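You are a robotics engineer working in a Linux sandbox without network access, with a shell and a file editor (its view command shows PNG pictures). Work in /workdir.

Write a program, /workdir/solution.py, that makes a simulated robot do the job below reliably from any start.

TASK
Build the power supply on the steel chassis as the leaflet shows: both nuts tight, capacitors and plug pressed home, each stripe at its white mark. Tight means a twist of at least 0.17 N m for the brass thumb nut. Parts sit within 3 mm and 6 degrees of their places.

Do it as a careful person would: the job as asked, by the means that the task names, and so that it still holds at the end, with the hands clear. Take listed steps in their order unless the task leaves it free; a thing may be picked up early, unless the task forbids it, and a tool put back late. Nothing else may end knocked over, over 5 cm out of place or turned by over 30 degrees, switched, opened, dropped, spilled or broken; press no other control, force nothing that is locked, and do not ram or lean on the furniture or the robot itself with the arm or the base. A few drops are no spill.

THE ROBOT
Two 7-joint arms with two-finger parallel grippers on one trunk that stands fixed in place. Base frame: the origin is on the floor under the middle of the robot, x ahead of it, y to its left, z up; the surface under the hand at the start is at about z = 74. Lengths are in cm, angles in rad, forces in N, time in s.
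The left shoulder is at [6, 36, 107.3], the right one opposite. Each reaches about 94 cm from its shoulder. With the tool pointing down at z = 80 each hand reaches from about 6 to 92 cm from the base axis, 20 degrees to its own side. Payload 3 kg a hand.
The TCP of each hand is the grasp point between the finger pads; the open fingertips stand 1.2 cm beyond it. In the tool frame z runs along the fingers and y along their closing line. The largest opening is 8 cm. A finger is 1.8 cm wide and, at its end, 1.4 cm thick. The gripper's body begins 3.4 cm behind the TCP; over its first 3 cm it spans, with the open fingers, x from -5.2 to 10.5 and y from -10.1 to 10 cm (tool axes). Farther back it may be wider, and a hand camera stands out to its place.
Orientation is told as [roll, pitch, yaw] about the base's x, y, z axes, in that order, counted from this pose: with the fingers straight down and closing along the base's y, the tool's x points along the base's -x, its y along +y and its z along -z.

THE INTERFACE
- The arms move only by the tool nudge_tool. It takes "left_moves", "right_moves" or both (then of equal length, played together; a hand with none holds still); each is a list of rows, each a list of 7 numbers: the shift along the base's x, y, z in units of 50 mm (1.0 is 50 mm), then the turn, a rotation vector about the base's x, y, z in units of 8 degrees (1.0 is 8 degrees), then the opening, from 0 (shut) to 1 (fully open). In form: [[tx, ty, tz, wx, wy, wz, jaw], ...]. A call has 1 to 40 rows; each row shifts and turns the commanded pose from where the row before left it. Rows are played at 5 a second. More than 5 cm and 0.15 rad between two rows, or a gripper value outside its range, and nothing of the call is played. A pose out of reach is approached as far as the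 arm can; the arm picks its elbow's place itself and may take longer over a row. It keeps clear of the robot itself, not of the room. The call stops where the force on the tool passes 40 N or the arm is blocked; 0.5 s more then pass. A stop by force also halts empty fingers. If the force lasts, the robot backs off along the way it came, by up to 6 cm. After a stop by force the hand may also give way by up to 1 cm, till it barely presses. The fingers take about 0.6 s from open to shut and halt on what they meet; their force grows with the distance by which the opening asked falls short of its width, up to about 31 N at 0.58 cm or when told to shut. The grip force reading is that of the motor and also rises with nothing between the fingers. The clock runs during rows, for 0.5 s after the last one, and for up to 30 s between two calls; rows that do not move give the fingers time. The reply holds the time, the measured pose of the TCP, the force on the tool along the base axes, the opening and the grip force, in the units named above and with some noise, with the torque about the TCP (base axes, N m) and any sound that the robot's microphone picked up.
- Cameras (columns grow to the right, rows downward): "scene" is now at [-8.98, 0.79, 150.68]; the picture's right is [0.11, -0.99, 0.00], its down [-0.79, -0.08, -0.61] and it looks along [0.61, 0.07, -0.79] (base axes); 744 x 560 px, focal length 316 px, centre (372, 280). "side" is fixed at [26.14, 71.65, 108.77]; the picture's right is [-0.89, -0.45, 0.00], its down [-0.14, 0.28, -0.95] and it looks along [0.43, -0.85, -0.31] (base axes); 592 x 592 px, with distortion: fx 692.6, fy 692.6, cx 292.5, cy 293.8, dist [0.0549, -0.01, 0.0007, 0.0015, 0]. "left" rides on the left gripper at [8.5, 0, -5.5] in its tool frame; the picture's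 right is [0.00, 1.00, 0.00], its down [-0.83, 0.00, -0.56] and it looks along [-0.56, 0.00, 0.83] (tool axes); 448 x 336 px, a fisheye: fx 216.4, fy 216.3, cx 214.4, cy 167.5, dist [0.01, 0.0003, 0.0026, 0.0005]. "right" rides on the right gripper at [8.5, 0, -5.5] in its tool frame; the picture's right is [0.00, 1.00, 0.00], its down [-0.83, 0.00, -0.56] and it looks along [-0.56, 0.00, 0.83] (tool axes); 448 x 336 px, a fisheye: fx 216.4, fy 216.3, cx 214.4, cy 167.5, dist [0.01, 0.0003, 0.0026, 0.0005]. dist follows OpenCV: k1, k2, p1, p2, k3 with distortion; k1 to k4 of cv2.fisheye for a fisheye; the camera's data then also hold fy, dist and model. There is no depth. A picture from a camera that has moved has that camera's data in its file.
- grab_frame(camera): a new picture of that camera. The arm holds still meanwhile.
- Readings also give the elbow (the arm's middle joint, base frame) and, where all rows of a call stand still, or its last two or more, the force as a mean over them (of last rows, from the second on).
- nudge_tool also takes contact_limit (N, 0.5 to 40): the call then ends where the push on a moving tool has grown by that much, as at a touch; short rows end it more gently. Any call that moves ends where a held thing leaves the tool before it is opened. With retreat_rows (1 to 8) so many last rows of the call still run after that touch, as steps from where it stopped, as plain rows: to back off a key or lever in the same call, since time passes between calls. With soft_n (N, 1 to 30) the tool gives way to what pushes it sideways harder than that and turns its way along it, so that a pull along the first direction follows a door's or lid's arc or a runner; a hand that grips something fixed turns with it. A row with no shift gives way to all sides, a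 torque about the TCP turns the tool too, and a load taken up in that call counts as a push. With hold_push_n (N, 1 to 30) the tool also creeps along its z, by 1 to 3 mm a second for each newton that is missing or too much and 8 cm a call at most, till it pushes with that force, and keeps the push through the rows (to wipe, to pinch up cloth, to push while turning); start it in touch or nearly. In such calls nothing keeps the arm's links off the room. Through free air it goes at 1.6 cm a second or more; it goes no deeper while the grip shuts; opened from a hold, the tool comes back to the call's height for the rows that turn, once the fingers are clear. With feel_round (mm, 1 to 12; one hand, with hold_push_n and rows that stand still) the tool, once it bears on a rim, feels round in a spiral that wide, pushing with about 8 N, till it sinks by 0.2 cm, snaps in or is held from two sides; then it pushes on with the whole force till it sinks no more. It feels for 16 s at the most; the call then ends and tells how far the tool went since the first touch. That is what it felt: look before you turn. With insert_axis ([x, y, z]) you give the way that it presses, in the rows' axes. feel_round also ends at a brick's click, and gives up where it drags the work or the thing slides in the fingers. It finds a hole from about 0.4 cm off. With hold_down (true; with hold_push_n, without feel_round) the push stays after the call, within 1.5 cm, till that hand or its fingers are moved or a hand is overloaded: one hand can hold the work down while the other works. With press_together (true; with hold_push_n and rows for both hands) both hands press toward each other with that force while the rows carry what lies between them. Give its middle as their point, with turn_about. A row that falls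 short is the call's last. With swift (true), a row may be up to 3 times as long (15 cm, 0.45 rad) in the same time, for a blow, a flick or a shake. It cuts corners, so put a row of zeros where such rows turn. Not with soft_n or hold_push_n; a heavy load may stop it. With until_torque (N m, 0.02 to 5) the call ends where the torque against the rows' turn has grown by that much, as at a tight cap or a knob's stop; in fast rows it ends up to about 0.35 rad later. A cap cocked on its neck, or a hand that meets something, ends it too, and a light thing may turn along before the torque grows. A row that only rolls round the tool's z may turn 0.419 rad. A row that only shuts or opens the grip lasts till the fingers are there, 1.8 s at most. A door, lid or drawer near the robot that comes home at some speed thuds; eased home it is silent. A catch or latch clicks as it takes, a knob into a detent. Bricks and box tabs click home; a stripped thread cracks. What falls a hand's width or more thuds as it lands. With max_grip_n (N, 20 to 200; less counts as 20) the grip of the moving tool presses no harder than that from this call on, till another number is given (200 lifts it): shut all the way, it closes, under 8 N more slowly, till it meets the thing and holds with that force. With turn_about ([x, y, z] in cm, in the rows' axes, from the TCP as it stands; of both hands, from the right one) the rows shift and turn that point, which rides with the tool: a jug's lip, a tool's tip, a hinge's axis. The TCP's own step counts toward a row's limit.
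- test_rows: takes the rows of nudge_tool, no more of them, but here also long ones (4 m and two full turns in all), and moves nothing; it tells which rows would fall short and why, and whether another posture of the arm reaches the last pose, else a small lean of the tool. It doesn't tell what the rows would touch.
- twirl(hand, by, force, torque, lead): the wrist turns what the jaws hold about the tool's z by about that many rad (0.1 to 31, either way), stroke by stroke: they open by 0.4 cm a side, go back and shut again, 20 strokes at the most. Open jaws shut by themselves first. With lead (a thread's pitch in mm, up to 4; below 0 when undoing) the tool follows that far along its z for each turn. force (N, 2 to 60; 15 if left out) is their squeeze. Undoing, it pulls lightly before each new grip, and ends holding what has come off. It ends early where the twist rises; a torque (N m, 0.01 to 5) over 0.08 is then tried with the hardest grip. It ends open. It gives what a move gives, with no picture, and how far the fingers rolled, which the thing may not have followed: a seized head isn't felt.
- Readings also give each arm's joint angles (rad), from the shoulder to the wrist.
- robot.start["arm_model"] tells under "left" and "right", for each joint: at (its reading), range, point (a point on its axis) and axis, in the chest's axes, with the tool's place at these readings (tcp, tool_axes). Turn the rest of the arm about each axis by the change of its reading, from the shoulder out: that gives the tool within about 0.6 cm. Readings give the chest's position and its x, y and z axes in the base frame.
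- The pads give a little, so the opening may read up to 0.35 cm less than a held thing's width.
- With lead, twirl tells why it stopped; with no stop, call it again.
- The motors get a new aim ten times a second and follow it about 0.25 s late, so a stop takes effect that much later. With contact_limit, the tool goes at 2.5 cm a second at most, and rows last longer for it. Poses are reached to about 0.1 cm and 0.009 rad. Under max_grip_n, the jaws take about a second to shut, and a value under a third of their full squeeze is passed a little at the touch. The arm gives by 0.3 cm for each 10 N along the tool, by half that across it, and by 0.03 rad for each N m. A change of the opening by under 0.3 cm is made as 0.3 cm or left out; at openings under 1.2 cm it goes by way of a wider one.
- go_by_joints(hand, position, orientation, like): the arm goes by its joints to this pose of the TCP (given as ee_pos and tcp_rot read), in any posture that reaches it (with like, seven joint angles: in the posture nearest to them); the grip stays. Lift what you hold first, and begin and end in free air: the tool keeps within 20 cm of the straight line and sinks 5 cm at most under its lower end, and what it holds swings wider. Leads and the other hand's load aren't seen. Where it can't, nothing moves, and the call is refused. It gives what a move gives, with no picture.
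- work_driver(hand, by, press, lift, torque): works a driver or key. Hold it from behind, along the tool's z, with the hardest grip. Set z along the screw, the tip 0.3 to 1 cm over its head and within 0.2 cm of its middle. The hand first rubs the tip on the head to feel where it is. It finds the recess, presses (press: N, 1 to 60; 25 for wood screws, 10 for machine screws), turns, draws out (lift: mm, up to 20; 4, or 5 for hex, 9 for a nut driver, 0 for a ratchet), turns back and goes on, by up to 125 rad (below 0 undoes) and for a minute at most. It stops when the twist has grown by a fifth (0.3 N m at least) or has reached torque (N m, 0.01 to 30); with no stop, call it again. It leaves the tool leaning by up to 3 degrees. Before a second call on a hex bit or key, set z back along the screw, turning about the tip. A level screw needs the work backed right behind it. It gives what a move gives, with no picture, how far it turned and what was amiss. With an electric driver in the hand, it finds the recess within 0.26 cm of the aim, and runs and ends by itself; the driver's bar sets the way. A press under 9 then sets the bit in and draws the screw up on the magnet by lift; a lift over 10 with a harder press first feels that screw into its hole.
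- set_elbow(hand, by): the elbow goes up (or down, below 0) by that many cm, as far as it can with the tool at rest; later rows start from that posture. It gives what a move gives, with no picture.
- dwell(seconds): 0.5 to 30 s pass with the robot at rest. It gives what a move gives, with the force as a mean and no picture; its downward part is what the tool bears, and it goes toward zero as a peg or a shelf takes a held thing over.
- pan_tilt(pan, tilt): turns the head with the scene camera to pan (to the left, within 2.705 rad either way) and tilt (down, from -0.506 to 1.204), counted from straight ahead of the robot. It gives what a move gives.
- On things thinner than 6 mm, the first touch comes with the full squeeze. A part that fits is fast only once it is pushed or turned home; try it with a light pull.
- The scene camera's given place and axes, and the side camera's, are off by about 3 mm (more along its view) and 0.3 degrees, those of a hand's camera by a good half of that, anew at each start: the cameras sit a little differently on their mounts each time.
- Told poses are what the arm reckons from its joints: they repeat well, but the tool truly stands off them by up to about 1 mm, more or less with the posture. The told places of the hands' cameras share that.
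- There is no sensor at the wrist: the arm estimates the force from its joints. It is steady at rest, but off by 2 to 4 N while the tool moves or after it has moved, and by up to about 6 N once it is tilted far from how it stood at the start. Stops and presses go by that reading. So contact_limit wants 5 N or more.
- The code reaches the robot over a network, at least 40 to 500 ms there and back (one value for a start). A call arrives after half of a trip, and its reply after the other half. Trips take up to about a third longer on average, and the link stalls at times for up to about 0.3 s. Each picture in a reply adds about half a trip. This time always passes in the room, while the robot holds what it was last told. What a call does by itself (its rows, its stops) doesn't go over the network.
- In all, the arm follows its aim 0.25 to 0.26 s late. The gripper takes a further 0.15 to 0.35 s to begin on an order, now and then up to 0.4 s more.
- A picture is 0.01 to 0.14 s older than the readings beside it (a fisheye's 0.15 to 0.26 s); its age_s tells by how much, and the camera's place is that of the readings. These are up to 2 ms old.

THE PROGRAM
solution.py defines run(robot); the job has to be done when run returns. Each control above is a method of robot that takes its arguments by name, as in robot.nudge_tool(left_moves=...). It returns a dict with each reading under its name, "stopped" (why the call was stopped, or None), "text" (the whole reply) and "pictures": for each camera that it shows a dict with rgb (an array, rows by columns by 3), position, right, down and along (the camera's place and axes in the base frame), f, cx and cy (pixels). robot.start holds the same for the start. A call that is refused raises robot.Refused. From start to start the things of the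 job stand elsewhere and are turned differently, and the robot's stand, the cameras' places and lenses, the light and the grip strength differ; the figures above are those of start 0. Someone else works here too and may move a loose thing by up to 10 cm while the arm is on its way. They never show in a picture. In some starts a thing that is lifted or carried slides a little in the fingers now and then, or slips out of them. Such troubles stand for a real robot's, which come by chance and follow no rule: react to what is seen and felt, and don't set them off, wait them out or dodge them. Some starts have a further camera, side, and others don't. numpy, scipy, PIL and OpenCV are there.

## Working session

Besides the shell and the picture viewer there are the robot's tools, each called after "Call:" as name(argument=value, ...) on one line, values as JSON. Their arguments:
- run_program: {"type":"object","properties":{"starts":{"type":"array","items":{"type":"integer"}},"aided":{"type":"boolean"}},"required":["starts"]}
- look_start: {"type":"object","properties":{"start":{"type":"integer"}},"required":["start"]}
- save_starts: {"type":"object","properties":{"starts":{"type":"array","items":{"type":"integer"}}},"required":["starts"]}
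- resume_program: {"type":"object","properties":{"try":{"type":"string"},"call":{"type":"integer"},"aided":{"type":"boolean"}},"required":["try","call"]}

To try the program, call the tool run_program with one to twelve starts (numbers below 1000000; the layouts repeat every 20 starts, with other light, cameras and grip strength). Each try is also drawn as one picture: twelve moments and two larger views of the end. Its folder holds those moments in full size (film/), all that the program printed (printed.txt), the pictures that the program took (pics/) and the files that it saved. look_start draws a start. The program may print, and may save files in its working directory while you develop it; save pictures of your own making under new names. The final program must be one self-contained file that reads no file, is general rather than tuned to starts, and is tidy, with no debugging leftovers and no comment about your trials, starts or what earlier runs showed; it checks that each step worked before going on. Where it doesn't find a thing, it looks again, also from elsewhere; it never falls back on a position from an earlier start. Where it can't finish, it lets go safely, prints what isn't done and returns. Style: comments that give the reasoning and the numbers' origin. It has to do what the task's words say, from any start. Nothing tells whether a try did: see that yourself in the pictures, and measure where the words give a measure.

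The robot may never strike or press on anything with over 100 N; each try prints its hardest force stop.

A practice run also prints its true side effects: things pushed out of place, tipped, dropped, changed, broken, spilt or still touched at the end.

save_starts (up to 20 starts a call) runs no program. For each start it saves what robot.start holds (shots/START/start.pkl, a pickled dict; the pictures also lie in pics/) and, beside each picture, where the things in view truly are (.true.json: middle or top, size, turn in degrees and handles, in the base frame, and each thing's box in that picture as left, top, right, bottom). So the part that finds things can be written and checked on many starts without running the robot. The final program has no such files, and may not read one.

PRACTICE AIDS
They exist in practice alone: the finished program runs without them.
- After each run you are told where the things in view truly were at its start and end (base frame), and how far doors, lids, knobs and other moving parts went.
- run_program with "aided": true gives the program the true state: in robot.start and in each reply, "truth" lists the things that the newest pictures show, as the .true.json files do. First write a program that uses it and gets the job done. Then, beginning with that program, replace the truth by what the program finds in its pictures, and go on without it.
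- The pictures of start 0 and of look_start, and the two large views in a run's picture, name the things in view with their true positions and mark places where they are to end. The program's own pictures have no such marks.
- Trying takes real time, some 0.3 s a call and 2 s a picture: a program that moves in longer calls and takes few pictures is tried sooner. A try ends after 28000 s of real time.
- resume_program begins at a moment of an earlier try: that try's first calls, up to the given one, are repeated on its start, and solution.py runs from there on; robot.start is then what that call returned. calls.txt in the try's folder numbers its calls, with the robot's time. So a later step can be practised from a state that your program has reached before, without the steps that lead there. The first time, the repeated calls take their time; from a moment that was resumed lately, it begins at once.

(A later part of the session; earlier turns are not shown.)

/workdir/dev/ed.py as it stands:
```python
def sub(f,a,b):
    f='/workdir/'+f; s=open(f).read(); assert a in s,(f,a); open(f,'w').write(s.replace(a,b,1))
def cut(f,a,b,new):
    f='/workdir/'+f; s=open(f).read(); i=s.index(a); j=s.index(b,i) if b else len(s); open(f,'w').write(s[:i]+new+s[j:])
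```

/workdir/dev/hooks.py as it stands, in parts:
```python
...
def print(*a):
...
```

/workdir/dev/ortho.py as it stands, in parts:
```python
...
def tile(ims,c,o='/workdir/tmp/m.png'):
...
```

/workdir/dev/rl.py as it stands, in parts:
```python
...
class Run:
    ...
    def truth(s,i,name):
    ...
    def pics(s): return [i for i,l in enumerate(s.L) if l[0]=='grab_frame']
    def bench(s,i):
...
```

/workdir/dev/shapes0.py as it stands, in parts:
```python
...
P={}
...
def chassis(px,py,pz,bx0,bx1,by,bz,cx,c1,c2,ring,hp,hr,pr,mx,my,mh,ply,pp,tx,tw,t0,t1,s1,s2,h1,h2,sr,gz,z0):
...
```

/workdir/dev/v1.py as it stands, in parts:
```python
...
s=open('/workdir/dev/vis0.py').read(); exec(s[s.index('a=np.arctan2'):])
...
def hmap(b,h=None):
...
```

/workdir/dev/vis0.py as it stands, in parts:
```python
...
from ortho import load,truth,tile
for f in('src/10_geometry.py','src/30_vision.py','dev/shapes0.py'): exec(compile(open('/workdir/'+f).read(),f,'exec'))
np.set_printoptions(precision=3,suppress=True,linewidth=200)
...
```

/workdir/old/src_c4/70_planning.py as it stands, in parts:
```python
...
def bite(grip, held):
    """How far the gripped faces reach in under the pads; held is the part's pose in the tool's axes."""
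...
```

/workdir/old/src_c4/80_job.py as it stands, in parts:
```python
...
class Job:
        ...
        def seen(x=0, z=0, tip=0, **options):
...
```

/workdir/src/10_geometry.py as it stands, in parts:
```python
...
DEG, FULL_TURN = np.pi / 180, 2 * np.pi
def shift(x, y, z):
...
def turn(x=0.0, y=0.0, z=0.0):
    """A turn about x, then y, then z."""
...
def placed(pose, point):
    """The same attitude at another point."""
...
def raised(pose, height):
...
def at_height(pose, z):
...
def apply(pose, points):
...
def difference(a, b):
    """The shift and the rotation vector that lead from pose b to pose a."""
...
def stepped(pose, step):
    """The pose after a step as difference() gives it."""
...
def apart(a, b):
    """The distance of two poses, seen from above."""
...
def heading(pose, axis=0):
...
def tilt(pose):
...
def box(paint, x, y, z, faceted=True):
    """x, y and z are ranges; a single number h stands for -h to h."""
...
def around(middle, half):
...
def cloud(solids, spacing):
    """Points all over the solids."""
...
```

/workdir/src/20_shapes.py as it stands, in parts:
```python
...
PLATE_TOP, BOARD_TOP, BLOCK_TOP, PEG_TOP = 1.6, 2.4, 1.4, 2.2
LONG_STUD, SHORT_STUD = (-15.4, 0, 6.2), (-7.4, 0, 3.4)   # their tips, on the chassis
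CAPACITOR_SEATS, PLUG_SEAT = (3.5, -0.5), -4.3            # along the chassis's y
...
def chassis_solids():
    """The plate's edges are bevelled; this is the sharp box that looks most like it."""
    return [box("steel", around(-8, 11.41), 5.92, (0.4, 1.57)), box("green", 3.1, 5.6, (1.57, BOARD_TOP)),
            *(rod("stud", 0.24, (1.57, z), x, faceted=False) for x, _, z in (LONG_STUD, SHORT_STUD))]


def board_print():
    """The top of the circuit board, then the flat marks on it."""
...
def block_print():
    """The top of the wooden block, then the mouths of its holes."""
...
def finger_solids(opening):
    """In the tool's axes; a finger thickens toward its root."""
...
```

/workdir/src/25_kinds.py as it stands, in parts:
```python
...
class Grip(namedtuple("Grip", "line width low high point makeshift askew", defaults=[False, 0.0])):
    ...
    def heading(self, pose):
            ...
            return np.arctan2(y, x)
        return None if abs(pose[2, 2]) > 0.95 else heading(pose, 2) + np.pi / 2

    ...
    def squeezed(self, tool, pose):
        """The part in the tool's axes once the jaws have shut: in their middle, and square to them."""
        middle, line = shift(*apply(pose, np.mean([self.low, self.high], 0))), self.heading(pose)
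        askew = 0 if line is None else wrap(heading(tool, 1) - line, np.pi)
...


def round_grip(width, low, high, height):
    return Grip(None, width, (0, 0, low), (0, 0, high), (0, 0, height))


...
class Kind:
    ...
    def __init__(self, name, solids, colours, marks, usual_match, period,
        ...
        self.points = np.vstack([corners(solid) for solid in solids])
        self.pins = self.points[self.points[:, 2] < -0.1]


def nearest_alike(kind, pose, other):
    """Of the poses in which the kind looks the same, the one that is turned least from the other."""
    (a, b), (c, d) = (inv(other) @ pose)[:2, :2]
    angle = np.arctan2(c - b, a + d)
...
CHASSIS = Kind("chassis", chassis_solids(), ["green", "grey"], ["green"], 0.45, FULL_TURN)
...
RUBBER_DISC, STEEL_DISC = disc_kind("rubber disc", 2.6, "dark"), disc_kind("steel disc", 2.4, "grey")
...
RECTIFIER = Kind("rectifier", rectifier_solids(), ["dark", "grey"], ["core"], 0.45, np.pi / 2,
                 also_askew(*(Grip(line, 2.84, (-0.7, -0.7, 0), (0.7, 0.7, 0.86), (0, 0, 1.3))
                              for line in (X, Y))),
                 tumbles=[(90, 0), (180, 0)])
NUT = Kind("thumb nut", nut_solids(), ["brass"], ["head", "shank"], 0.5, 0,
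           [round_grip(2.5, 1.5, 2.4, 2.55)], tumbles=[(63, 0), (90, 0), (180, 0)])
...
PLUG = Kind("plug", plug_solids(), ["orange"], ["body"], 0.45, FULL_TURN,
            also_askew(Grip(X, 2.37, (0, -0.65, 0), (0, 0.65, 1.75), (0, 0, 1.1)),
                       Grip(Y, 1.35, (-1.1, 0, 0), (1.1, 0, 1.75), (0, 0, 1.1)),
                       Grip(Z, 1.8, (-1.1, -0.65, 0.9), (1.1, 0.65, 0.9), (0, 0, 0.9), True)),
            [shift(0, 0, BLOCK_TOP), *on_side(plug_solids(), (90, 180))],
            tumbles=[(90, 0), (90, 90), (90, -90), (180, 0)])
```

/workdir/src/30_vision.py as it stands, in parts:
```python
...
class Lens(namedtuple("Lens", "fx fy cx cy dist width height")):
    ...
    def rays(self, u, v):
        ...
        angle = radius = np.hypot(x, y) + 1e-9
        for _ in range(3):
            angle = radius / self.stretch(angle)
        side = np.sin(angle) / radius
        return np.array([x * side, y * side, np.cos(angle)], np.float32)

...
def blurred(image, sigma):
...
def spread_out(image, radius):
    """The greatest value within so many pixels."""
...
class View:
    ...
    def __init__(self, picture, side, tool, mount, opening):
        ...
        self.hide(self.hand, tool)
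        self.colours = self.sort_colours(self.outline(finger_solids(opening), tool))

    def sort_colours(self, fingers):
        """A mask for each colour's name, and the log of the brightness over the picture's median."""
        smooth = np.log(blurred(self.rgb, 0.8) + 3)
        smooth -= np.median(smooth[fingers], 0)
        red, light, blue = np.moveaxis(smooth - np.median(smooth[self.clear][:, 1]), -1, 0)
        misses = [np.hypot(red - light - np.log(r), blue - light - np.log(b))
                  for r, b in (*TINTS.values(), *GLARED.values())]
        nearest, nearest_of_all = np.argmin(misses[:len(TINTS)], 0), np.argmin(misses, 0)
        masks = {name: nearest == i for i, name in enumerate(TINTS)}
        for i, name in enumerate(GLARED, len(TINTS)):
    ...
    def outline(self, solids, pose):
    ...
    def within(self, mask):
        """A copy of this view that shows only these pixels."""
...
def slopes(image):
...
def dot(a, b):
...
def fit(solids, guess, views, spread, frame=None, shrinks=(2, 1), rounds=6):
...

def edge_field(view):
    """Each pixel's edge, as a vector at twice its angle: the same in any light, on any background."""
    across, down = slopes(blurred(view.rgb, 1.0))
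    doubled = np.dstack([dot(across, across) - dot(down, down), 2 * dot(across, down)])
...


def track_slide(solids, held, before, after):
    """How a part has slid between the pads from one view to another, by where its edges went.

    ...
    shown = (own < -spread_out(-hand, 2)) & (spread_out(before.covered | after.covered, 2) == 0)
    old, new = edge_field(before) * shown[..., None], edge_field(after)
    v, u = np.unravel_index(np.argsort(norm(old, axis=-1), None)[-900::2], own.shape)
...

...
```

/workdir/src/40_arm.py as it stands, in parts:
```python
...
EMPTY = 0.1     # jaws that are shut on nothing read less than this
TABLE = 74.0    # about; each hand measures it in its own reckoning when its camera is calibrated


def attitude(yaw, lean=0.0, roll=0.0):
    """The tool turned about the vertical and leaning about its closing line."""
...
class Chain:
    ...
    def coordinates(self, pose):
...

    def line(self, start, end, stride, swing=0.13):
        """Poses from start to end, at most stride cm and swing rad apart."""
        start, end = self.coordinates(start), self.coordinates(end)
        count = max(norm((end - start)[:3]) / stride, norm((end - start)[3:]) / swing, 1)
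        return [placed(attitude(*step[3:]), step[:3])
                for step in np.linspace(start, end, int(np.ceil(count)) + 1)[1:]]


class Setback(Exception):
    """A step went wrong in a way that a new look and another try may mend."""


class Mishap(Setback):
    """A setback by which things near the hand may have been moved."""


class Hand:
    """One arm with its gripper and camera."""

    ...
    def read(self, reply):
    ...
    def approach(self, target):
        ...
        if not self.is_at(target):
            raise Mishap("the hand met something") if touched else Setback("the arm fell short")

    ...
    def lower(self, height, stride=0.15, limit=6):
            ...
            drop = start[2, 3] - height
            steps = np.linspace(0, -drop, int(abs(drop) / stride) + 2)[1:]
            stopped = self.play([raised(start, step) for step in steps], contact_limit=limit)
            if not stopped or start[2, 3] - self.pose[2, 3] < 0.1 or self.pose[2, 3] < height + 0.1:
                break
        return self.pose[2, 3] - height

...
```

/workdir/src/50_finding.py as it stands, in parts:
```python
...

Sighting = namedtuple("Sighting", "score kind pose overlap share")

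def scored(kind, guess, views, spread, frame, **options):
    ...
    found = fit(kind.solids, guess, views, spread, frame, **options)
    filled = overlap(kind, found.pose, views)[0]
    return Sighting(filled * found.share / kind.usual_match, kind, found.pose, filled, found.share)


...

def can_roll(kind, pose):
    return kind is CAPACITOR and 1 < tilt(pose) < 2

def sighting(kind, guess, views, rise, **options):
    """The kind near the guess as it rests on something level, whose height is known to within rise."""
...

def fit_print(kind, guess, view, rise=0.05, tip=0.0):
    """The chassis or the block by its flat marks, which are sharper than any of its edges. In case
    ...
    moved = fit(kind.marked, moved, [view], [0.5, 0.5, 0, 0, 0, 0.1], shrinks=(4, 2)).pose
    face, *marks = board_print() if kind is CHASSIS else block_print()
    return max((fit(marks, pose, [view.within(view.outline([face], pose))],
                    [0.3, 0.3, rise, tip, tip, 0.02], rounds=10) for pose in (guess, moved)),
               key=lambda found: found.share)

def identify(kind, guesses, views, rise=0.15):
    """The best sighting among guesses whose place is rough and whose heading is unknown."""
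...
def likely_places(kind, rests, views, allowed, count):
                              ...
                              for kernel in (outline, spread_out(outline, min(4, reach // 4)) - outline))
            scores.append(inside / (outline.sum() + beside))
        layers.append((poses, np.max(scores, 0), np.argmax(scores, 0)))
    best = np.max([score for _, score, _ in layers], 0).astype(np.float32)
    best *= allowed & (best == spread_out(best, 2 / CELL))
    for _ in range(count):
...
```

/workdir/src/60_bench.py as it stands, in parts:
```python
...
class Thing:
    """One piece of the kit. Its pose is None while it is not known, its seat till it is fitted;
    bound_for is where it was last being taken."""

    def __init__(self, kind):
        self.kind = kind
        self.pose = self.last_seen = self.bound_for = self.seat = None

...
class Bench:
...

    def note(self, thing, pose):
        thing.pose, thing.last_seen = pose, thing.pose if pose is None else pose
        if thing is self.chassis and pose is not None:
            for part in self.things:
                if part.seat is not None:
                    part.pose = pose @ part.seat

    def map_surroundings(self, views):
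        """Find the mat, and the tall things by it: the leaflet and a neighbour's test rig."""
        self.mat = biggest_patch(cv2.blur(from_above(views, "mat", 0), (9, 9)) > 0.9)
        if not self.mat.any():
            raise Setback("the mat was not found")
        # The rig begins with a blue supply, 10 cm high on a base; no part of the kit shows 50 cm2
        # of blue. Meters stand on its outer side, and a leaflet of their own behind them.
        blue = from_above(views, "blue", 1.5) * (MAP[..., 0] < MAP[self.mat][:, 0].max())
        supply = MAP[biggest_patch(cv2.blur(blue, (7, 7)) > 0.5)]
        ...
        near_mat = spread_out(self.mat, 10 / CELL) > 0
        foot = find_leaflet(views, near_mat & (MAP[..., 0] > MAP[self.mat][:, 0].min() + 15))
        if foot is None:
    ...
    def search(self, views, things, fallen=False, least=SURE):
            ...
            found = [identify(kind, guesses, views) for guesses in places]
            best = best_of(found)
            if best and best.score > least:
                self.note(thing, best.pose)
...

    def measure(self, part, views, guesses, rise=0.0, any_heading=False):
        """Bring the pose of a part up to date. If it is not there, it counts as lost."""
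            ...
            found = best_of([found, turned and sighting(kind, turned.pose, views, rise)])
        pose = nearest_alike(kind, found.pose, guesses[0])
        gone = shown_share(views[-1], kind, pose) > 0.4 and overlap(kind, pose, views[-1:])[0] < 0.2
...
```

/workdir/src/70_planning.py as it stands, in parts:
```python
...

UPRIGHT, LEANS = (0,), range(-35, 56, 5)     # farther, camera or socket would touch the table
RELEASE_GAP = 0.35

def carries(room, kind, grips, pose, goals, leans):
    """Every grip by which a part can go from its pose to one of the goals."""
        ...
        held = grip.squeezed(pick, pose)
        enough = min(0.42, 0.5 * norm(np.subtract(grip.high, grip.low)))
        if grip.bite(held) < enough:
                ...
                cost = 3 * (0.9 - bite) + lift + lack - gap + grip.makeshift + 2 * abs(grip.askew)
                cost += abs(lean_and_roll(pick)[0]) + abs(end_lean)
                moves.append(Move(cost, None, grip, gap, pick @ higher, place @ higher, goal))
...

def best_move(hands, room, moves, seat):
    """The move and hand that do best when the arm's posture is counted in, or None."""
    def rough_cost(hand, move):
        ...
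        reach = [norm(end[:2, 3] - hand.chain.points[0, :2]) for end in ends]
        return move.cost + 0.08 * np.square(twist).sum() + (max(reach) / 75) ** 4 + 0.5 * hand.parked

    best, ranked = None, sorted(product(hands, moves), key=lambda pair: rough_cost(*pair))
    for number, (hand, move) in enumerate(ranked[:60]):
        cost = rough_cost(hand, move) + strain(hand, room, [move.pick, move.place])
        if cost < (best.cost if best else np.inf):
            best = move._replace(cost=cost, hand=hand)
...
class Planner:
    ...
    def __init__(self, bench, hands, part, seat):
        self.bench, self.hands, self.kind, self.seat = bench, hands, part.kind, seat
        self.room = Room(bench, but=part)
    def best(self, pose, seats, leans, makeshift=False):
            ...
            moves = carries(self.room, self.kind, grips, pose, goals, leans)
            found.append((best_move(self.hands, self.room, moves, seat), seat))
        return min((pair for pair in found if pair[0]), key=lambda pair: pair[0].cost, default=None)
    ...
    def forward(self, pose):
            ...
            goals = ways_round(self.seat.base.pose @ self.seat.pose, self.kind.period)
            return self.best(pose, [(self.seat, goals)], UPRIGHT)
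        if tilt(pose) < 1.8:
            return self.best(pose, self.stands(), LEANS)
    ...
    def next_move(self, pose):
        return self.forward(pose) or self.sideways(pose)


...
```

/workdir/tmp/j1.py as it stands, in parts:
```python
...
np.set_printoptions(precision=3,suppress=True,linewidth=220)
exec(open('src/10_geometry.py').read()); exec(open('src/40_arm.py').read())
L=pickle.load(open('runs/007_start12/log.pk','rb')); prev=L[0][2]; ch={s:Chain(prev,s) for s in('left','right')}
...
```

```bash
cd /workdir && cat > tmp/e1.py <<'E'
exec(open('/workdir/dev/ed.py').read())
f='src/40_arm.py'
cut(f,'    def line(self, start, end','class Setback','''    def line(self, start, end, stride, swing=0.13):
        """Poses from start to end, at most stride cm and swing rad apart. The way bows out where
        the wrist would pass within 32 cm of the shoulder; from 24 cm the elbow folds no farther."""
        start, end = self.coordinates(start), self.coordinates(end)
        count = max(norm((end - start)[:3]) / stride, norm((end - start)[3:]) / swing, 1)
        while True:
            poses = np.array([placed(attitude(*step[3:]), step[:3])
                              for step in np.linspace(start, end, int(np.ceil(count)) + 1)])
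            wrists = (poses @ WRIST)[:, :2] - self.points[0, :2]
            reach = norm(wrists, axis=1)
            poses[:, :2, 3] += wrists * np.maximum(min(32, reach[0], reach[-1]) / reach - 1, 0)[:, None]
            excess = norm(np.diff(poses[:, :3, 3], axis=0), axis=1).max() / stride
            if excess < 1.01:
                return list(poses[1:])
            count *= excess


''')
sub(f,'''is calibrated

''','''is calibrated
WRIST = 0, 0, -25, 1    # in the tool's axes

''')
sub(f,'''class Mishap(Setback):''','''class OutOfReach(Setback):
    """A setback that another posture of the arm may mend."""

    def __init__(self):
        super().__init__("the arm fell short")


class Mishap(Setback):''')
sub(f,'''else Setback("the arm fell short")''','else OutOfReach()')
sub(f,'''            steps = np.linspace(0, -drop, int(abs(drop) / stride) + 2)[1:]
''','''            steps = np.linspace(0, -drop, int(abs(drop) / stride) + 2)[1:]
            if stopped:     # it may bear on something already
                steps = np.r_[np.arange(-0.06, max(-drop, -0.31), -0.06), steps[steps < -0.35], -drop]
''')
sub(f,'''        for _ in range(3):
            start = self.pose
            drop''','''        stopped = False
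        for _ in range(3):
            start = self.pose
            drop''')

f='src/30_vision.py'
cut(f,'''

def edge_field(view):''','''def track_slide''','\n')
sub(f,'''edge_field(before) * shown[..., None], edge_field(after)''','''before.edges * shown[..., None], after.edges''')
sub(f,'''finger_solids(opening), tool))

''','''finger_solids(opening), tool))
        self.edges = self.find_edges()

    def find_edges(self):
        """Each pixel's edge, as a vector at twice its angle: the same in any light, on any background."""
        across, down = slopes(blurred(self.rgb, 1.0))
        doubled = np.dstack([dot(across, across) - dot(down, down), 2 * dot(across, down)])
        size = norm(doubled, axis=-1)
        return doubled / (blurred(size, 2) + 4 * np.median(size[self.clear]))[..., None]

''')

f='src/50_finding.py'
sub(f,'''Sighting = namedtuple''','''def rim_shown(pose, views):
    """The share of the steel disc's rim along which the views show an edge. That has to tell it,
    for the chassis and the table have its colour."""
    radius, _, top = STEEL_DISC.solids[0].high
    rim = radius * np.exp(1j * np.arange(48) * FULL_TURN / 48)
    rim, shown = apply(pose, np.c_[rim.real, rim.imag, np.full(48, top)]), []
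    for view in views:
        pixels = view.pixels(rim).astype(np.float32)
        edges, clear = (cv2.remap(image.astype(np.float32), pixels[None], None, cv2.INTER_LINEAR)[0]
                        for image in (view.edges, view.clear))
        across = np.angle(np.gradient(pixels @ [1, 1j])) + np.pi / 2
        shown += list((edges @ [1, 1j] * np.exp(-2j * across)).real[clear > 0.5] > 0.3)
    return sum(shown) / (len(shown) + 1)


def rim_map(views, z):
    """A map of how well the edges at the height z form the steel disc's rim round each place."""
    across, down = slopes(from_above(views, "light", z))
    edges = (across + 1j * down) ** 2
    edges *= (spread_out(from_above(views, "grey", z), 2) > 0.5) / (blurred(abs(edges), 1.5) + 1e-4)
    offsets = CELL * (np.arange(-12, 13) + 1j * np.arange(-12, 13)[:, None])
    ring = np.exp(-np.square((abs(offsets) - STEEL_DISC.solids[0].high[0]) / CELL))
    ring = ring / ring.sum() * np.exp(2j * np.angle(offsets))
    return cv2.filter2D(edges.real, -1, ring.real) + cv2.filter2D(edges.imag, -1, ring.imag)


Sighting = namedtuple''')
sub(f,'''    filled = overlap(kind, found.pose, views)[0]
''','''    filled = rim_shown(found.pose, views) if kind is STEEL_DISC else overlap(kind, found.pose, views)[0]
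''')
cut(f,'def sighting(','def fit_print','''def sighting(kind, guess, views, rise, tip=0.0, **options):
    """The kind near the guess, whose height is known to within rise, and its tilt to within tip."""
    swing = 0.3 if kind.period or 0.1 < tilt(guess) < 3 else 0
    frame = placed(turn(z=heading(guess, 2)), apply(guess, kind.middle))
    roll = max(0.3 * can_roll(kind, guess), tip)
    return scored(kind, guess, views, [0.5, 0.5, rise, roll, tip, swing], frame, **options)


def leaning(seen, views):
    """A fallen thing may lean on another; that is believed only if it fits clearly better."""
    kind, views = seen.kind, best_views(views, seen.kind, seen.pose)
    middle = shift(*apply(seen.pose, kind.middle))
    best = best_of(sighting(kind, middle @ turn(*tip) @ inv(middle) @ seen.pose, views, 1, 0.4, shrinks=(2,), rounds=10)
                   for tip in ((0, 0), (0.5, 0), (-0.5, 0), (0, 0.5), (0, -0.5)))
    best = sighting(kind, best.pose, views, 1, 0.4, shrinks=(1,))
    tipped = np.arccos(np.clip(best.pose[2, :3] @ seen.pose[2, :3], -1, 1))
    if tipped < 0.1:
        best = sighting(kind, placed(seen.pose, best.pose[:3, 3]), views, 1)
    return best if best.score > 1.1 * seen.score else seen


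''')
cut(f,'''    return max((fit(marks, pose''','def identify','''    def best_fit(poses):
        return max((fit(marks, pose, [view.within(view.outline([face], pose))],
                        [0.3, 0.3, rise, tip, tip, 0.02], rounds=10) for pose in poses),
                   key=lambda found: found.share)

    found = best_fit([guess, moved])
    if found.share < 0.6:       # the marks draw the fit in from only about 0.25 cm
        found = best_fit([shift(x, y, 0) @ pose for pose in (guess, moved)
                          for x, y in product((-0.35, 0, 0.35), repeat=2)])
    return found


''')
sub(f,'''    face, *marks = board_print() if kind is CHASSIS else block_print()
''','''    face, *marks = board_print() if kind is CHASSIS else block_print()

''')
sub(f,'''            scores.append(inside / (outline.sum() + beside))
''','''            scores.append(inside / (outline.sum() + beside))
        if kind is STEEL_DISC:
            scores = np.sqrt(np.maximum(scores * rim_map(views, z), 0))
''')

f='src/60_bench.py'
sub(f,'''(MAP[..., 0] < MAP[self.mat][:, 0].max())''','''(MAP[..., 0] < front + 50)''')
sub(f,'''        # The rig begins''','''        front = MAP[self.mat][:, 0].min()
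        # The rig begins''')
sub(f,'''(MAP[..., 0] > MAP[self.mat][:, 0].min() + 15))''','''(MAP[..., 0] > front + 15))''')
cut(f,'    def note(self','    def map_surr','''    def note(self, thing, pose):
        """Take down a new pose, or None for a lost thing. What is on the chassis goes with it."""
        if thing is self.chassis and pose is not None:
            for part in self.things:
                if part.seat is not None:
                    part.pose = pose @ part.seat
                elif part in self.loose() and (abs((inv(thing.last_seen) @ part.pose)[:2, 3] - PLATE_MIDDLE) < PLATE_HALF).all():
                    part.pose = at_height(pose, 0) @ inv(at_height(thing.last_seen, 0)) @ part.pose
        thing.pose, thing.last_seen = pose, thing.pose if pose is None else pose

''')
sub(f,'''            best = best_of(found)
''','''            found = sorted(filter(None, found), key=lambda seen: -seen.score)
            if fallen and kind.grips:
                found = [leaning(seen, views) for seen in distinct(found)[:3] if seen.score > 0.5 * found[0].score]
            best = best_of(found)
''')
sub('src/50_finding.py','def can_roll','''def distinct(sightings):
    """The sightings less those that repeat an earlier one."""
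    def same(a, b):
        return apart(a.pose, b.pose) < 0.7 and a.pose[2, :3] @ b.pose[2, :3] > 0.9
    return [seen for n, seen in enumerate(sightings) if not any(same(seen, other) for other in sightings[:n])]


def can_roll''')
sub('src/20_shapes.py','''LONG_STUD, SHORT''','''PLATE_MIDDLE, PLATE_HALF = (-8, 0), (11.41, 5.92)
LONG_STUD, SHORT''')
sub('src/20_shapes.py','''[box("steel", around(-8, 11.41), 5.92, (0.4, 1.57)), box(''','''[box("steel", *map(around, PLATE_MIDDLE, PLATE_HALF), (0.4, 1.57)),
            box(''')
E
python3 tmp/e1.py; cat > tmp/q5.py <<'E'
exec(open('/workdir/dev/rl.py').read())
def trace(tag,*a):
    if tag=='search': print(a[0].kind.name,[(apply(s.pose,s.kind.middle).round(2).tolist(),round(tilt(s.pose)/DEG),round(s.score,2),round(s.overlap,2)) for s in a[1] if s])
    if tag=='base': print(a[1][:3,3],a[2:])
R=Run('runs/019_start42'); b=R.bench(210); b.map_surroundings([R.view(i) for i in R.pics()[:8]])
for ids in((204,207,210),(214,217,221)):
    V=[R.view(min(R.pics(),key=lambda p:abs(p-i))) for i in ids]
    d=b.of_kind(STEEL_DISC)[0]; d.pose=d.last_seen=None; t=time.time(); b.search(V,[d],fallen=True); print(time.time()-t)
R=Run('runs/019_start48'); b=R.bench(339); b.chassis.last_seen=b.chassis.pose; t=time.time(); b.measure_base(b.chassis,R.view(381)); print(R.truth(381,'steel chassis')[0][:3,3],time.time()-t)
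E
python3 tmp/q5.py
```

```text
steel disc [([53.94, 1.89, 2.3], 17, np.float64(1.03), np.float64(0.73))]
3.706444025039673
steel disc [([53.94, 1.73, 2.47], 16, np.float64(0.66), np.float64(0.63)), ([76.05, -34.42, 0.35], 0, np.float64(0.32), np.float64(0.39)), ([48.66, 13.85, 1.7], 8, np.float64(0.36), np.float64(0.46))]
5.11320161819458
[45.087 16.923 -0.004] (np.float64(0.9001517409492455), array([-0.471,  0.343, -0.004,  0.   , -0.   ,  0.02 ]))
[45.088 16.923 -0.005] (np.float64(0.9014974155344858), array([ 0.   ,  0.   , -0.005,  0.   , -0.   ,  0.   ]))
[45.119 16.889  0.   ] 10.476471424102783
```

```bash
cd /workdir && cat tmp/p3.py; cat tmp/pall.sh; ls tmp/p*.py; cat tmp/p2.py | head -40
```

```text
# planner with a part displaced
s=open('/workdir/tmp/p1.py').read(); exec(s[:s.index("def simulate")])
rng=np.random.default_rng(int(sys.argv[1])); ims=[]
def displace(b,part,clear=0.4):
    h=spread_out(b.heights(but=part),clear/CELL)
    for _ in range(200):
        a=rng.uniform(0,7); d=rng.uniform(4,10); m=apply(part.pose,part.kind.middle)
        p=shift(m[0]+d*np.cos(a),m[1]+d*np.sin(a),0)@turn(z=rng.uniform(-.5,.5))@resting(part.kind.solids,part.pose)
        c=cells(apply(p,cloud(part.kind.solids,.5)))
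        if h[c].max()<=0 and p[0,3]>MAP[b.mat][:,0].min()-2: return p
def solve(b,hands,part,seat):
    o=''
    for i in range(5):
        pl=Planner(b,hands,part,seat).next_move(part.pose)
        if not pl: return o+'FAIL'
        part.pose=pl[0].goal; o+=pl[1].way[0]
        if pl[1] is seat or pl[1].way=='stand': return o
    return o+'LOOP'
from collections import Counter
C=Counter()
for k in map(int,sys.argv[2:]):
    b,hands,foot,T=truthbench(k); S=steps(b.chassis)
    for kind,seat in S:
        part=[t for t in b.of_kind(kind) if t.seat is None][0]; p0=part.pose
        if abs(apply(p0,kind.points)[:,2].min())<.2:
          for n in range(3):
            part.pose=p0; p=displace(b,part)
            if p is None: continue
            part.pose=p; o=solve(b,hands,part,seat); C[kind.name[:4],o]+=1
            if o[-4:] in('FAIL','LOOP'):
                im=hmap(b); i,j=cells(part.pose[:3,3]); cv2.circle(im,(479-int(j),339-int(i)),22,(255,255,255),1); ims.append(im[80:300,60:420]); print(k,kind.name,o,end='; ')
        part.seat=seat.pose; part.pose=b.chassis.pose@seat.pose
print(); print(sorted(C.items()))
if ims: tile(ims[:12],4,f'tmp/m{sys.argv[1]}.png')
python3 tmp/p1.py a 0 1 2 3 4 5 6 7 8 9 > tmp/pa.txt 2>&1 & python3 tmp/p1.py b 10 11 12 13 14 15 16 17 18 19 > tmp/pb.txt 2>&1; wait; cat tmp/pa.txt tmp/pb.txt | sed 's/rub:[LR]b0..n* //g; s/ste:[LR]b0..n* //; s/, /,/g; s/\[55,-35\]/+/g; s/\[-35,55\]/-/g'
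tmp/p1.py
tmp/p2.py
tmp/p3.py
tmp/p4.py
s=open('/workdir/tmp/p1.py').read(); exec(s[:s.index("if __name__")])
b,hands,foot,T=truthbench(17); S=steps(b.chassis)
for kind,seat in S[:8]:
    p=[t for t in b.of_kind(kind) if t.seat is None][0]; p.seat=seat.pose; p.pose=b.chassis.pose@seat.pose
part=b.of_kind(PLUG)[0]; P=Planner(b,hands,part,S[-1][1]); print(foot[:3,3],b.block.pose[:3,3],heading(b.block.pose)/DEG)
seat,goals=P.stands()[0]
for s_,g in P.on_table([resting(PLUG.solids,part.pose)],4):
  for pose in g[::6]:
    mv=carries(P.room,PLUG,PLUG.grips[:2],pose,goals,LEANS)
    print(pose[:3,3].round(),len(mv),[(np.round(hands[0].chain.coordinates(m.place)[3:5]/DEG).tolist(),[round(strain(h,P.room,[x]),1) for h in hands for x in (m.pick,m.place)]) for m in mv[:2]])
cv2.imwrite('tmp/m.png',hmap(b))
```

```bash
cd /workdir && cat > tmp/e2.py <<'E'
exec(open('/workdir/dev/ed.py').read())
f='src/25_kinds.py'
sub(f,'''None if abs(pose[2, 2]) > 0.95 else''','''None if abs(pose[2, 2]) > np.cos(0.12) else''')
cut(f,'''        middle, line = shift(*apply(pose''','def round_grip','''        held, middle = inv(tool) @ pose, np.mean([self.low, self.high], 0)
        line = held[:3, :3] @ self.line if self.line else Y - held[1, 2] * held[:3, 2]
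        squared = stepped(held, [0, 0, 0, *Rotation.align_vectors([Y], [line * line[1]])[0].as_rotvec()])
        return shift(*apply(held, middle) * [1, 0, 1] - apply(squared, middle)) @ squared


''')
sub(f,'''        self.pins = self.points[self.points[:, 2] < -0.1]
''','''        self.pins = self.points[self.points[:, 2] < -0.1]

    def leans(self, pose):
        """Whether it lies as it would not on something level."""
        return min(abs(tilt(pose) - tilt(rest)) for rest in self.rests + self.tumbles) > 0.1
''')
f='src/60_bench.py'
sub(f,'''    bound_for is where it was last being taken."""''','''    bound_for is where it was last being taken; failures are the moves with it that went wrong."""''')
sub(f,'''        self.kind = kind
        self.pose''','''        self.kind, self.failures = kind, []
        self.pose''')
cut(f,'    def measure(self','        pose = nearest_alike','''    def measure(self, part, views, guesses, rise=0.0, tip=0.0):
        """Bring the pose of a part up to date. If it is not there, it counts as lost."""
        kind, views = part.kind, [self.staged(view, part, guesses[0]) for view in views]
        if kind.leans(guesses[0]):
            rise, tip = max(rise, 0.1), max(tip, 0.05)
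        found = best_of(sighting(kind, guess, views, rise, tip) for guess in guesses)
        if kind.period == FULL_TURN or found.score < 0.8:      # a keyed part is tried every way round
            turned = identify(kind, guesses, views, rise)
            found = best_of([found, turned and sighting(kind, turned.pose, views, rise, tip)])
''')
f='src/70_planning.py'
sub(f,'''def best_move(hands, room, moves, seat):''','''def failed_before(part, hand, move):
    """How much speaks against a move because it is like those that went wrong."""
    def alike(a, b):
        return apart(a, b) < 2 and norm(difference(a, b)[3:]) < 0.5

    return sum((1 + (hand is failed.hand)) * (0.25 + alike(move.pick, failed.pick) + 0.5 * alike(move.place, failed.place))
               for failed in part.failures if apart(move.pick, failed.pick) < 4)


def best_move(hands, room, moves, part, seat):''')
sub(f,'''        return move.cost + 0.08 * np.square(twist).sum() + (max(reach) / 75) ** 4 + 0.5 * hand.parked
''','''        cost = 0.08 * np.square(twist).sum() + (max(reach) / 75) ** 4 + 0.5 * hand.parked
        return move.cost + cost + failed_before(part, hand, move)
''')
sub(f,'''strain(hand, room, [move.pick, move.place])''','''strain(hand, room, [move.pick, move.place])
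        cost += 0 * strain(hand, room, [raised(move.pick, 6), raised(move.place, 6)])''')
sub(f,'''        cost = rough_cost(hand, move) + strain(hand, room, [move.pick, move.place])
        cost += 0 * strain(hand, room, [raised(move.pick, 6), raised(move.place, 6)])''','''        way = raised(move.pick, 5), move.pick, raised(move.place, 5), move.place
        cost = rough_cost(hand, move) + strain(hand, room, way) / 2''')
sub(f,'''self.bench, self.hands, self.kind, self.seat = bench, hands, part.kind, seat''','''self.bench, self.hands, self.part, self.kind, self.seat = bench, hands, part, part.kind, seat''')
sub(f,'''best_move(self.hands, self.room, moves, seat)''','''best_move(self.hands, self.room, moves, self.part, seat)''')
sub(f,'''            return self.best(pose, [(self.seat, goals)], UPRIGHT)
''','''            lean = tilt(pose) / DEG
            return self.best(pose, [(self.seat, goals)], (0, lean, -lean) if self.kind.leans(pose) else (0,))
''')
sub(f,'''UPRIGHT, LEANS = (0,), range(-35, 56, 5)     #''','''LEANS = range(-35, 56, 5)     #''')
sub(f,'''cost += abs(lean_and_roll(pick)[0]) + abs(end_lean)''','''cost += 0.8 * abs(lean_and_roll(pick)[0]) + 1.2 * abs(end_lean)''')
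sub(f,'''        return self.forward(pose) or self.sideways(pose)
''','''        plan = self.forward(pose)
        if plan and failed_before(self.part, plan[0].hand, plan[0]) < 4:
            return plan
        return self.sideways(pose) or plan
''')
E
python3 tmp/e2.py; sed -n 1,32p tmp/p1.py; cat > tmp/p5.py <<'E'
# planner with a part fallen somewhere on its way
s=open('/workdir/tmp/p1.py').read(); exec(s[:s.index("def simulate")])
rng=np.random.default_rng(int(sys.argv[1])); ims=[]; only=sys.argv[2]
def fall(b,part,seat):
    h=b.heights(but=part); K=part.kind
    R=[r for r in K.rests if tilt(r)>1]+K.tumbles+([] if len(K.pins) else [np.eye(4)])
    for _ in range(400):
        u=rng.uniform(0,1); m=part.pose[:2,3]*u+(1-u)*(b.chassis.pose@seat.pose)[:2,3]+rng.normal(0,2.5,2); k=rng.integers(len(R))
        p=shift(*m,0)@turn(z=rng.uniform(0,7))@R[k]
        c=cells(apply(p,cloud(K.solids,.3)))
        if np.ptp(h[c])<=0.05 and p[0,3]>MAP[b.mat][:,0].min()-2: return raised(p,h[c].max()),k
    return None,0
def solve(b,hands,part,seat):
    o=''
    for i in range(6):
        pl=Planner(b,hands,part,seat).next_move(part.pose)
        if not pl: return o+'FAIL'
        part.pose=pl[0].goal; o+=pl[1].way[0]
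        if pl[1] is seat or pl[1].way=='stand': return o
    return o+'LOOP'
from collections import Counter
C=Counter()
for k in map(int,sys.argv[3:]):
    b,hands,foot,T=truthbench(k); S=steps(b.chassis)
    for kind,seat in S:
        part=[t for t in b.of_kind(kind) if t.seat is None][0]; p0=part.pose
        for n in range(2*(only=='all')+5*(kind.name[:3] in only)):
            part.pose=p0; p,r=fall(b,part,seat)
            if p is None: continue
            part.pose=p; o=solve(b,hands,part,seat); C[kind.name[:3]+str(round(tilt(p)/DEG))+':'+o]+=1
            if o[-4:] in('FAIL','LOOP'):
                im=hmap(b); i,j=cells(part.pose[:3,3]); i,j=339-int(i),479-int(j); cv2.circle(im,(j,i),18,(255,255,255),1); im=cv2.resize(np.pad(im,((60,60),(60,60),(0,0)))[i:i+120,j:j+120],None,fx=1.6,fy=1.6); cv2.putText(im,f'{k}{kind.name[:3]}{round(tilt(p)/DEG)}/{r} {o}',(2,12),0,.45,(255,255,255)); ims.append(im)
        part.seat=seat.pose; part.pose=b.chassis.pose@seat.pose
print(' '.join(f'{k}={v}' for k,v in sorted(C.items())))
if ims: tile(ims[:21],7,f'tmp/m{sys.argv[1]}.png')
E
(timeout 550 python3 tmp/p5.py 1 all 0 2 4 & timeout 550 python3 tmp/p5.py 2 all 11 13 18; wait)
```

```text
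exec(open('/workdir/dev/v1.py').read())
class R: pass
def truthbench(k):
    s=pickle.load(open(f'shots/{k}/start.pkl','rb')); r=R(); r.start=s; T={}
    for f in glob.glob(f'shots/{k}/pics/*.true.json'):
        for t in json.load(open(f))['things']: T[t['name'],tuple(t['centre'])]=t
    b=Bench()
    for t in T.values():
        if t['name'] in KN: [x for x in b.lost() if x.kind is KN[t['name']]][0].pose=tpose(t)
    for x in b.things: stamp(b.fixtures,x.peg(),x.pose)
    # mat, leaflet, supply from the scene picture
    p=s['pictures']['scene']; P=np.dstack([MAP,np.full(MAP.shape[:2],74.)])-p['position']; c=P@np.array([p['right'],p['down'],p['along']]).T
    im=cv2.remap(blurred(p['rgb'].astype(np.float32),.5),(p['cx']+p['f']*c[...,0]/c[...,2]).astype(np.float32),(p['cy']+p['f']*c[...,1]/c[...,2]).astype(np.float32),1)+1
    w=np.median(im[cells(apply(b.chassis.pose,[[-11,y,0] for y in np.arange(-3,3,.3)]))],0); im/=w; sm=blurred(im,1.5); rg=sm[...,0]/sm[...,1]; bg=sm[...,2]/sm[...,1]
    maps={'mat':(rg<.92)&(rg>.72)&(bg>.92)&(bg<1.2),'blue':(bg>1.2)&(rg<.9),'light':np.log(im[...,1])*1.5,'grey':(abs(rg-1)<.1)}
    globals()['from_above']=lambda v,c,z: maps[c].astype(np.float32)
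    fx=b.fixtures; foot=b.map_surroundings([]); b.fixtures=np.maximum(b.fixtures,fx)
    hands=[Hand(r,'left'),Hand(r,'right')]
    for h in hands: h.parked=True
    return b,hands,foot,T
def simulate(b,hands):
    out=[]
    S=steps(b.chassis); pre=[(t,S[-1 if t.kind is PLUG else -2]) for t in b.things if tilt(t.pose)>1]; pre.sort(key=lambda p:p[0].pose[0,3])
    for part,(kind,seat) in [(None,x) for x in S[:8]]+pre+[(None,x) for x in S[8:]]:
        prep=part is not None
        part=part or min([t for t in b.of_kind(kind) if t.seat is None],key=lambda t:tilt(t.pose)); o=kind.name[:3]+':'
        for i in range(5):
            if prep and tilt(part.pose)<.3: break
            pl=Planner(b,hands,part,seat).next_move(part.pose)
            if not pl: o+='FAIL'; break
            m,s=pl; place=m.place; H=inv(place)@m.goal
            for h in hands: h.parked=h is not m.hand
cap180:ls=1 cap90:ls=10 cap90:s=1 hea0:lt=1 hea0:t=2 hea180:lllt=1 hea90:lt=2 plu180:lFAIL=1 plu90:FAIL=3 plu90:ls=2 rec0:t=1 rec180:llFAIL=2 rec90:FAIL=3 rub0:FAIL=1 rub0:t=11 ste0:FAIL=1 ste0:t=4 thu0:s=3 thu180:FAIL=5 thu63:ls=3 thu90:ls=1 tra0:t=5 tra90:lt=1
cap180:lls=2 cap180:ls=2 cap90:ls=7 cap90:s=1 hea0:t=2 hea90:llt=1 hea90:lt=3 plu90:FAIL=2 plu90:ls=4 rec0:t=2 rec180:lFAIL=2 rec180:llFAIL=1 rec90:FAIL=1 rub0:FAIL=3 rub0:t=8 ste0:FAIL=1 ste0:t=3 thu0:s=3 thu180:FAIL=5 thu63:ls=2 thu90:FAIL=1 thu90:lls=1 tra0:t=1 tra90:llt=2 tra90:lt=3
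```

```bash
cd /workdir && python3 -c "
import cv2,numpy as np
a,b=cv2.imread('tmp/m1.png'),cv2.imread('tmp/m2.png'); cv2.imwrite('tmp/m.png',np.vstack([a,b]))"
```

```text
(no output)
```

View /workdir/tmp/m.png

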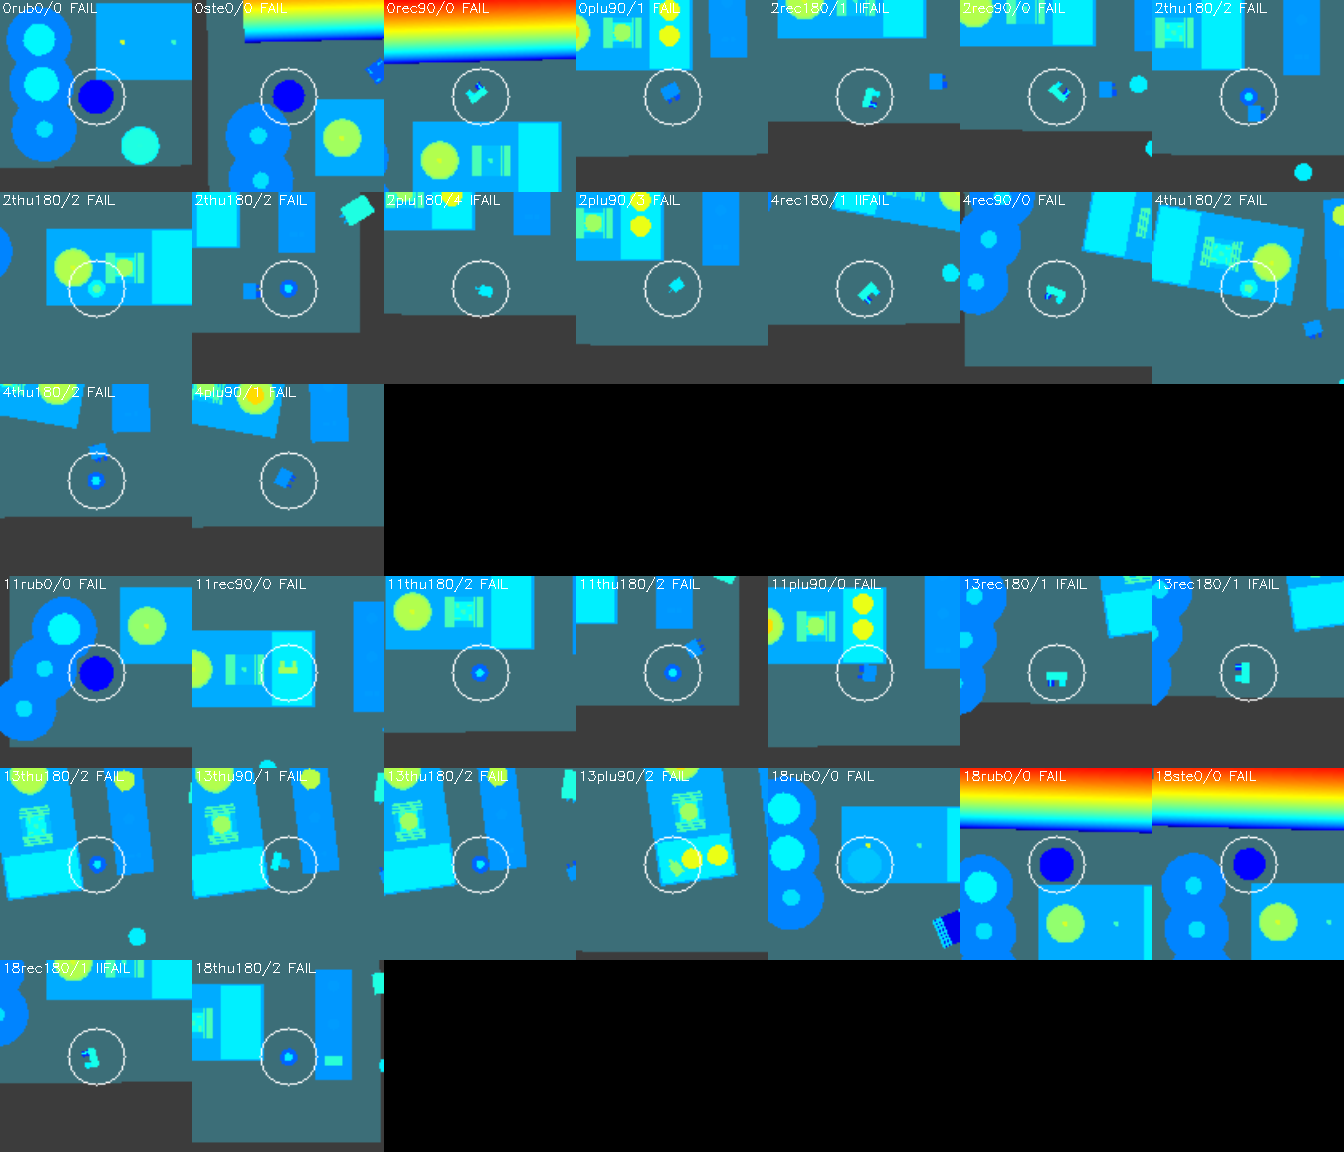

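```bash
cd /workdir && cat > tmp/q6.py <<'E'
s=open('/workdir/tmp/p1.py').read(); exec(s[:s.index("def simulate")])
b=Bench(); room=Room(b)
import inspect
src=open('src/70_planning.py').read(); i=src.index('def carries'); exec(src[i:src.index('def failed_before')].replace('min(0.42,','min(-1,'))
for K,a,c in((NUT,NUT.tumbles[2],NUT.tumbles[1]),(NUT,NUT.tumbles[1],np.eye(4)),(NUT,NUT.tumbles[0],np.eye(4)),(RECTIFIER,RECTIFIER.tumbles[0],np.eye(4)),(RECTIFIER,RECTIFIER.tumbles[1],RECTIFIER.tumbles[0]),(PLUG,PLUG.tumbles[0],PLUG.tumbles[3]),(PLUG,PLUG.tumbles[3],PLUG.rests[1])):
    mv=carries(room,K,[g for g in K.grips if not g.makeshift],shift(50,0,0)@a,ways_round(shift(50,0,0),0)@c,LEANS)
    print(K.name,round(tilt(a)/DEG),sorted({(round(lean_and_roll(m.pick)[0]/DEG),round(lean_and_roll(m.place)[0]/DEG),round(float(m.grip.bite(inv(m.place)@m.goal)),2)) for m in mv})[:8])
b,hands,foot,T=truthbench(0); S=steps(b.chassis); d=b.of_kind(RUBBER_DISC)[0]
p=apply(b.chassis.pose,[[-19.4,8.3,0],[-19.4,-8.3,0]]); p=p[p[:,0].argmin()]; d.pose=shift(*p); P=Planner(b,hands,d,S[0][1])
print(p,[round(float(P.room.lack(t,5.2,5.9)[0]),2) for g,t in holds(RUBBER_DISC,RUBBER_DISC.grips,d.pose,(0,))])
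mv=carries(P.room,RUBBER_DISC,RUBBER_DISC.grips,d.pose,ways_round(b.chassis.pose@S[0][1].pose,0),(0,)); print(len(mv),P.forward(d.pose) is not None)
E
python3 tmp/q6.py
```

```text
thumb nut 180 [(-35, 55, -0.55), (-35, 55, -0.08), (55, -35, -0.85), (55, -35, 0.01)]
thumb nut 90 [(-35, 55, 0.54), (55, -35, 0.5)]
thumb nut 63 [(-35, 28, 0.77), (-30, 33, 0.83), (-25, 38, 0.81), (-20, 43, 0.8), (-15, 48, 0.79), (-10, 53, 0.78), (25, -38, 0.81), (30, -33, 0.83)]
rectifier 90 [(-35, 55, 0.17), (55, -35, 0.24)]
rectifier 180 [(-35, 55, 0.89), (55, -35, 0.87)]
plug 90 [(-35, 55, 0.57), (55, -35, 0.47)]
plug 180 [(-35, 55, 0.47), (55, -35, 0.57)]
[54.  16.4  0. ] [1.79, 1.79, 2.16, 2.35, 2.35, 2.35, 2.16, 2.16, 2.2, 2.2, 1.79, 2.2, 2.2, 1.79, 2.16, 2.35, 2.35, 2.35, 2.16, 2.16, 0.59, 1.79, 1.79, 1.79]
24 True
```

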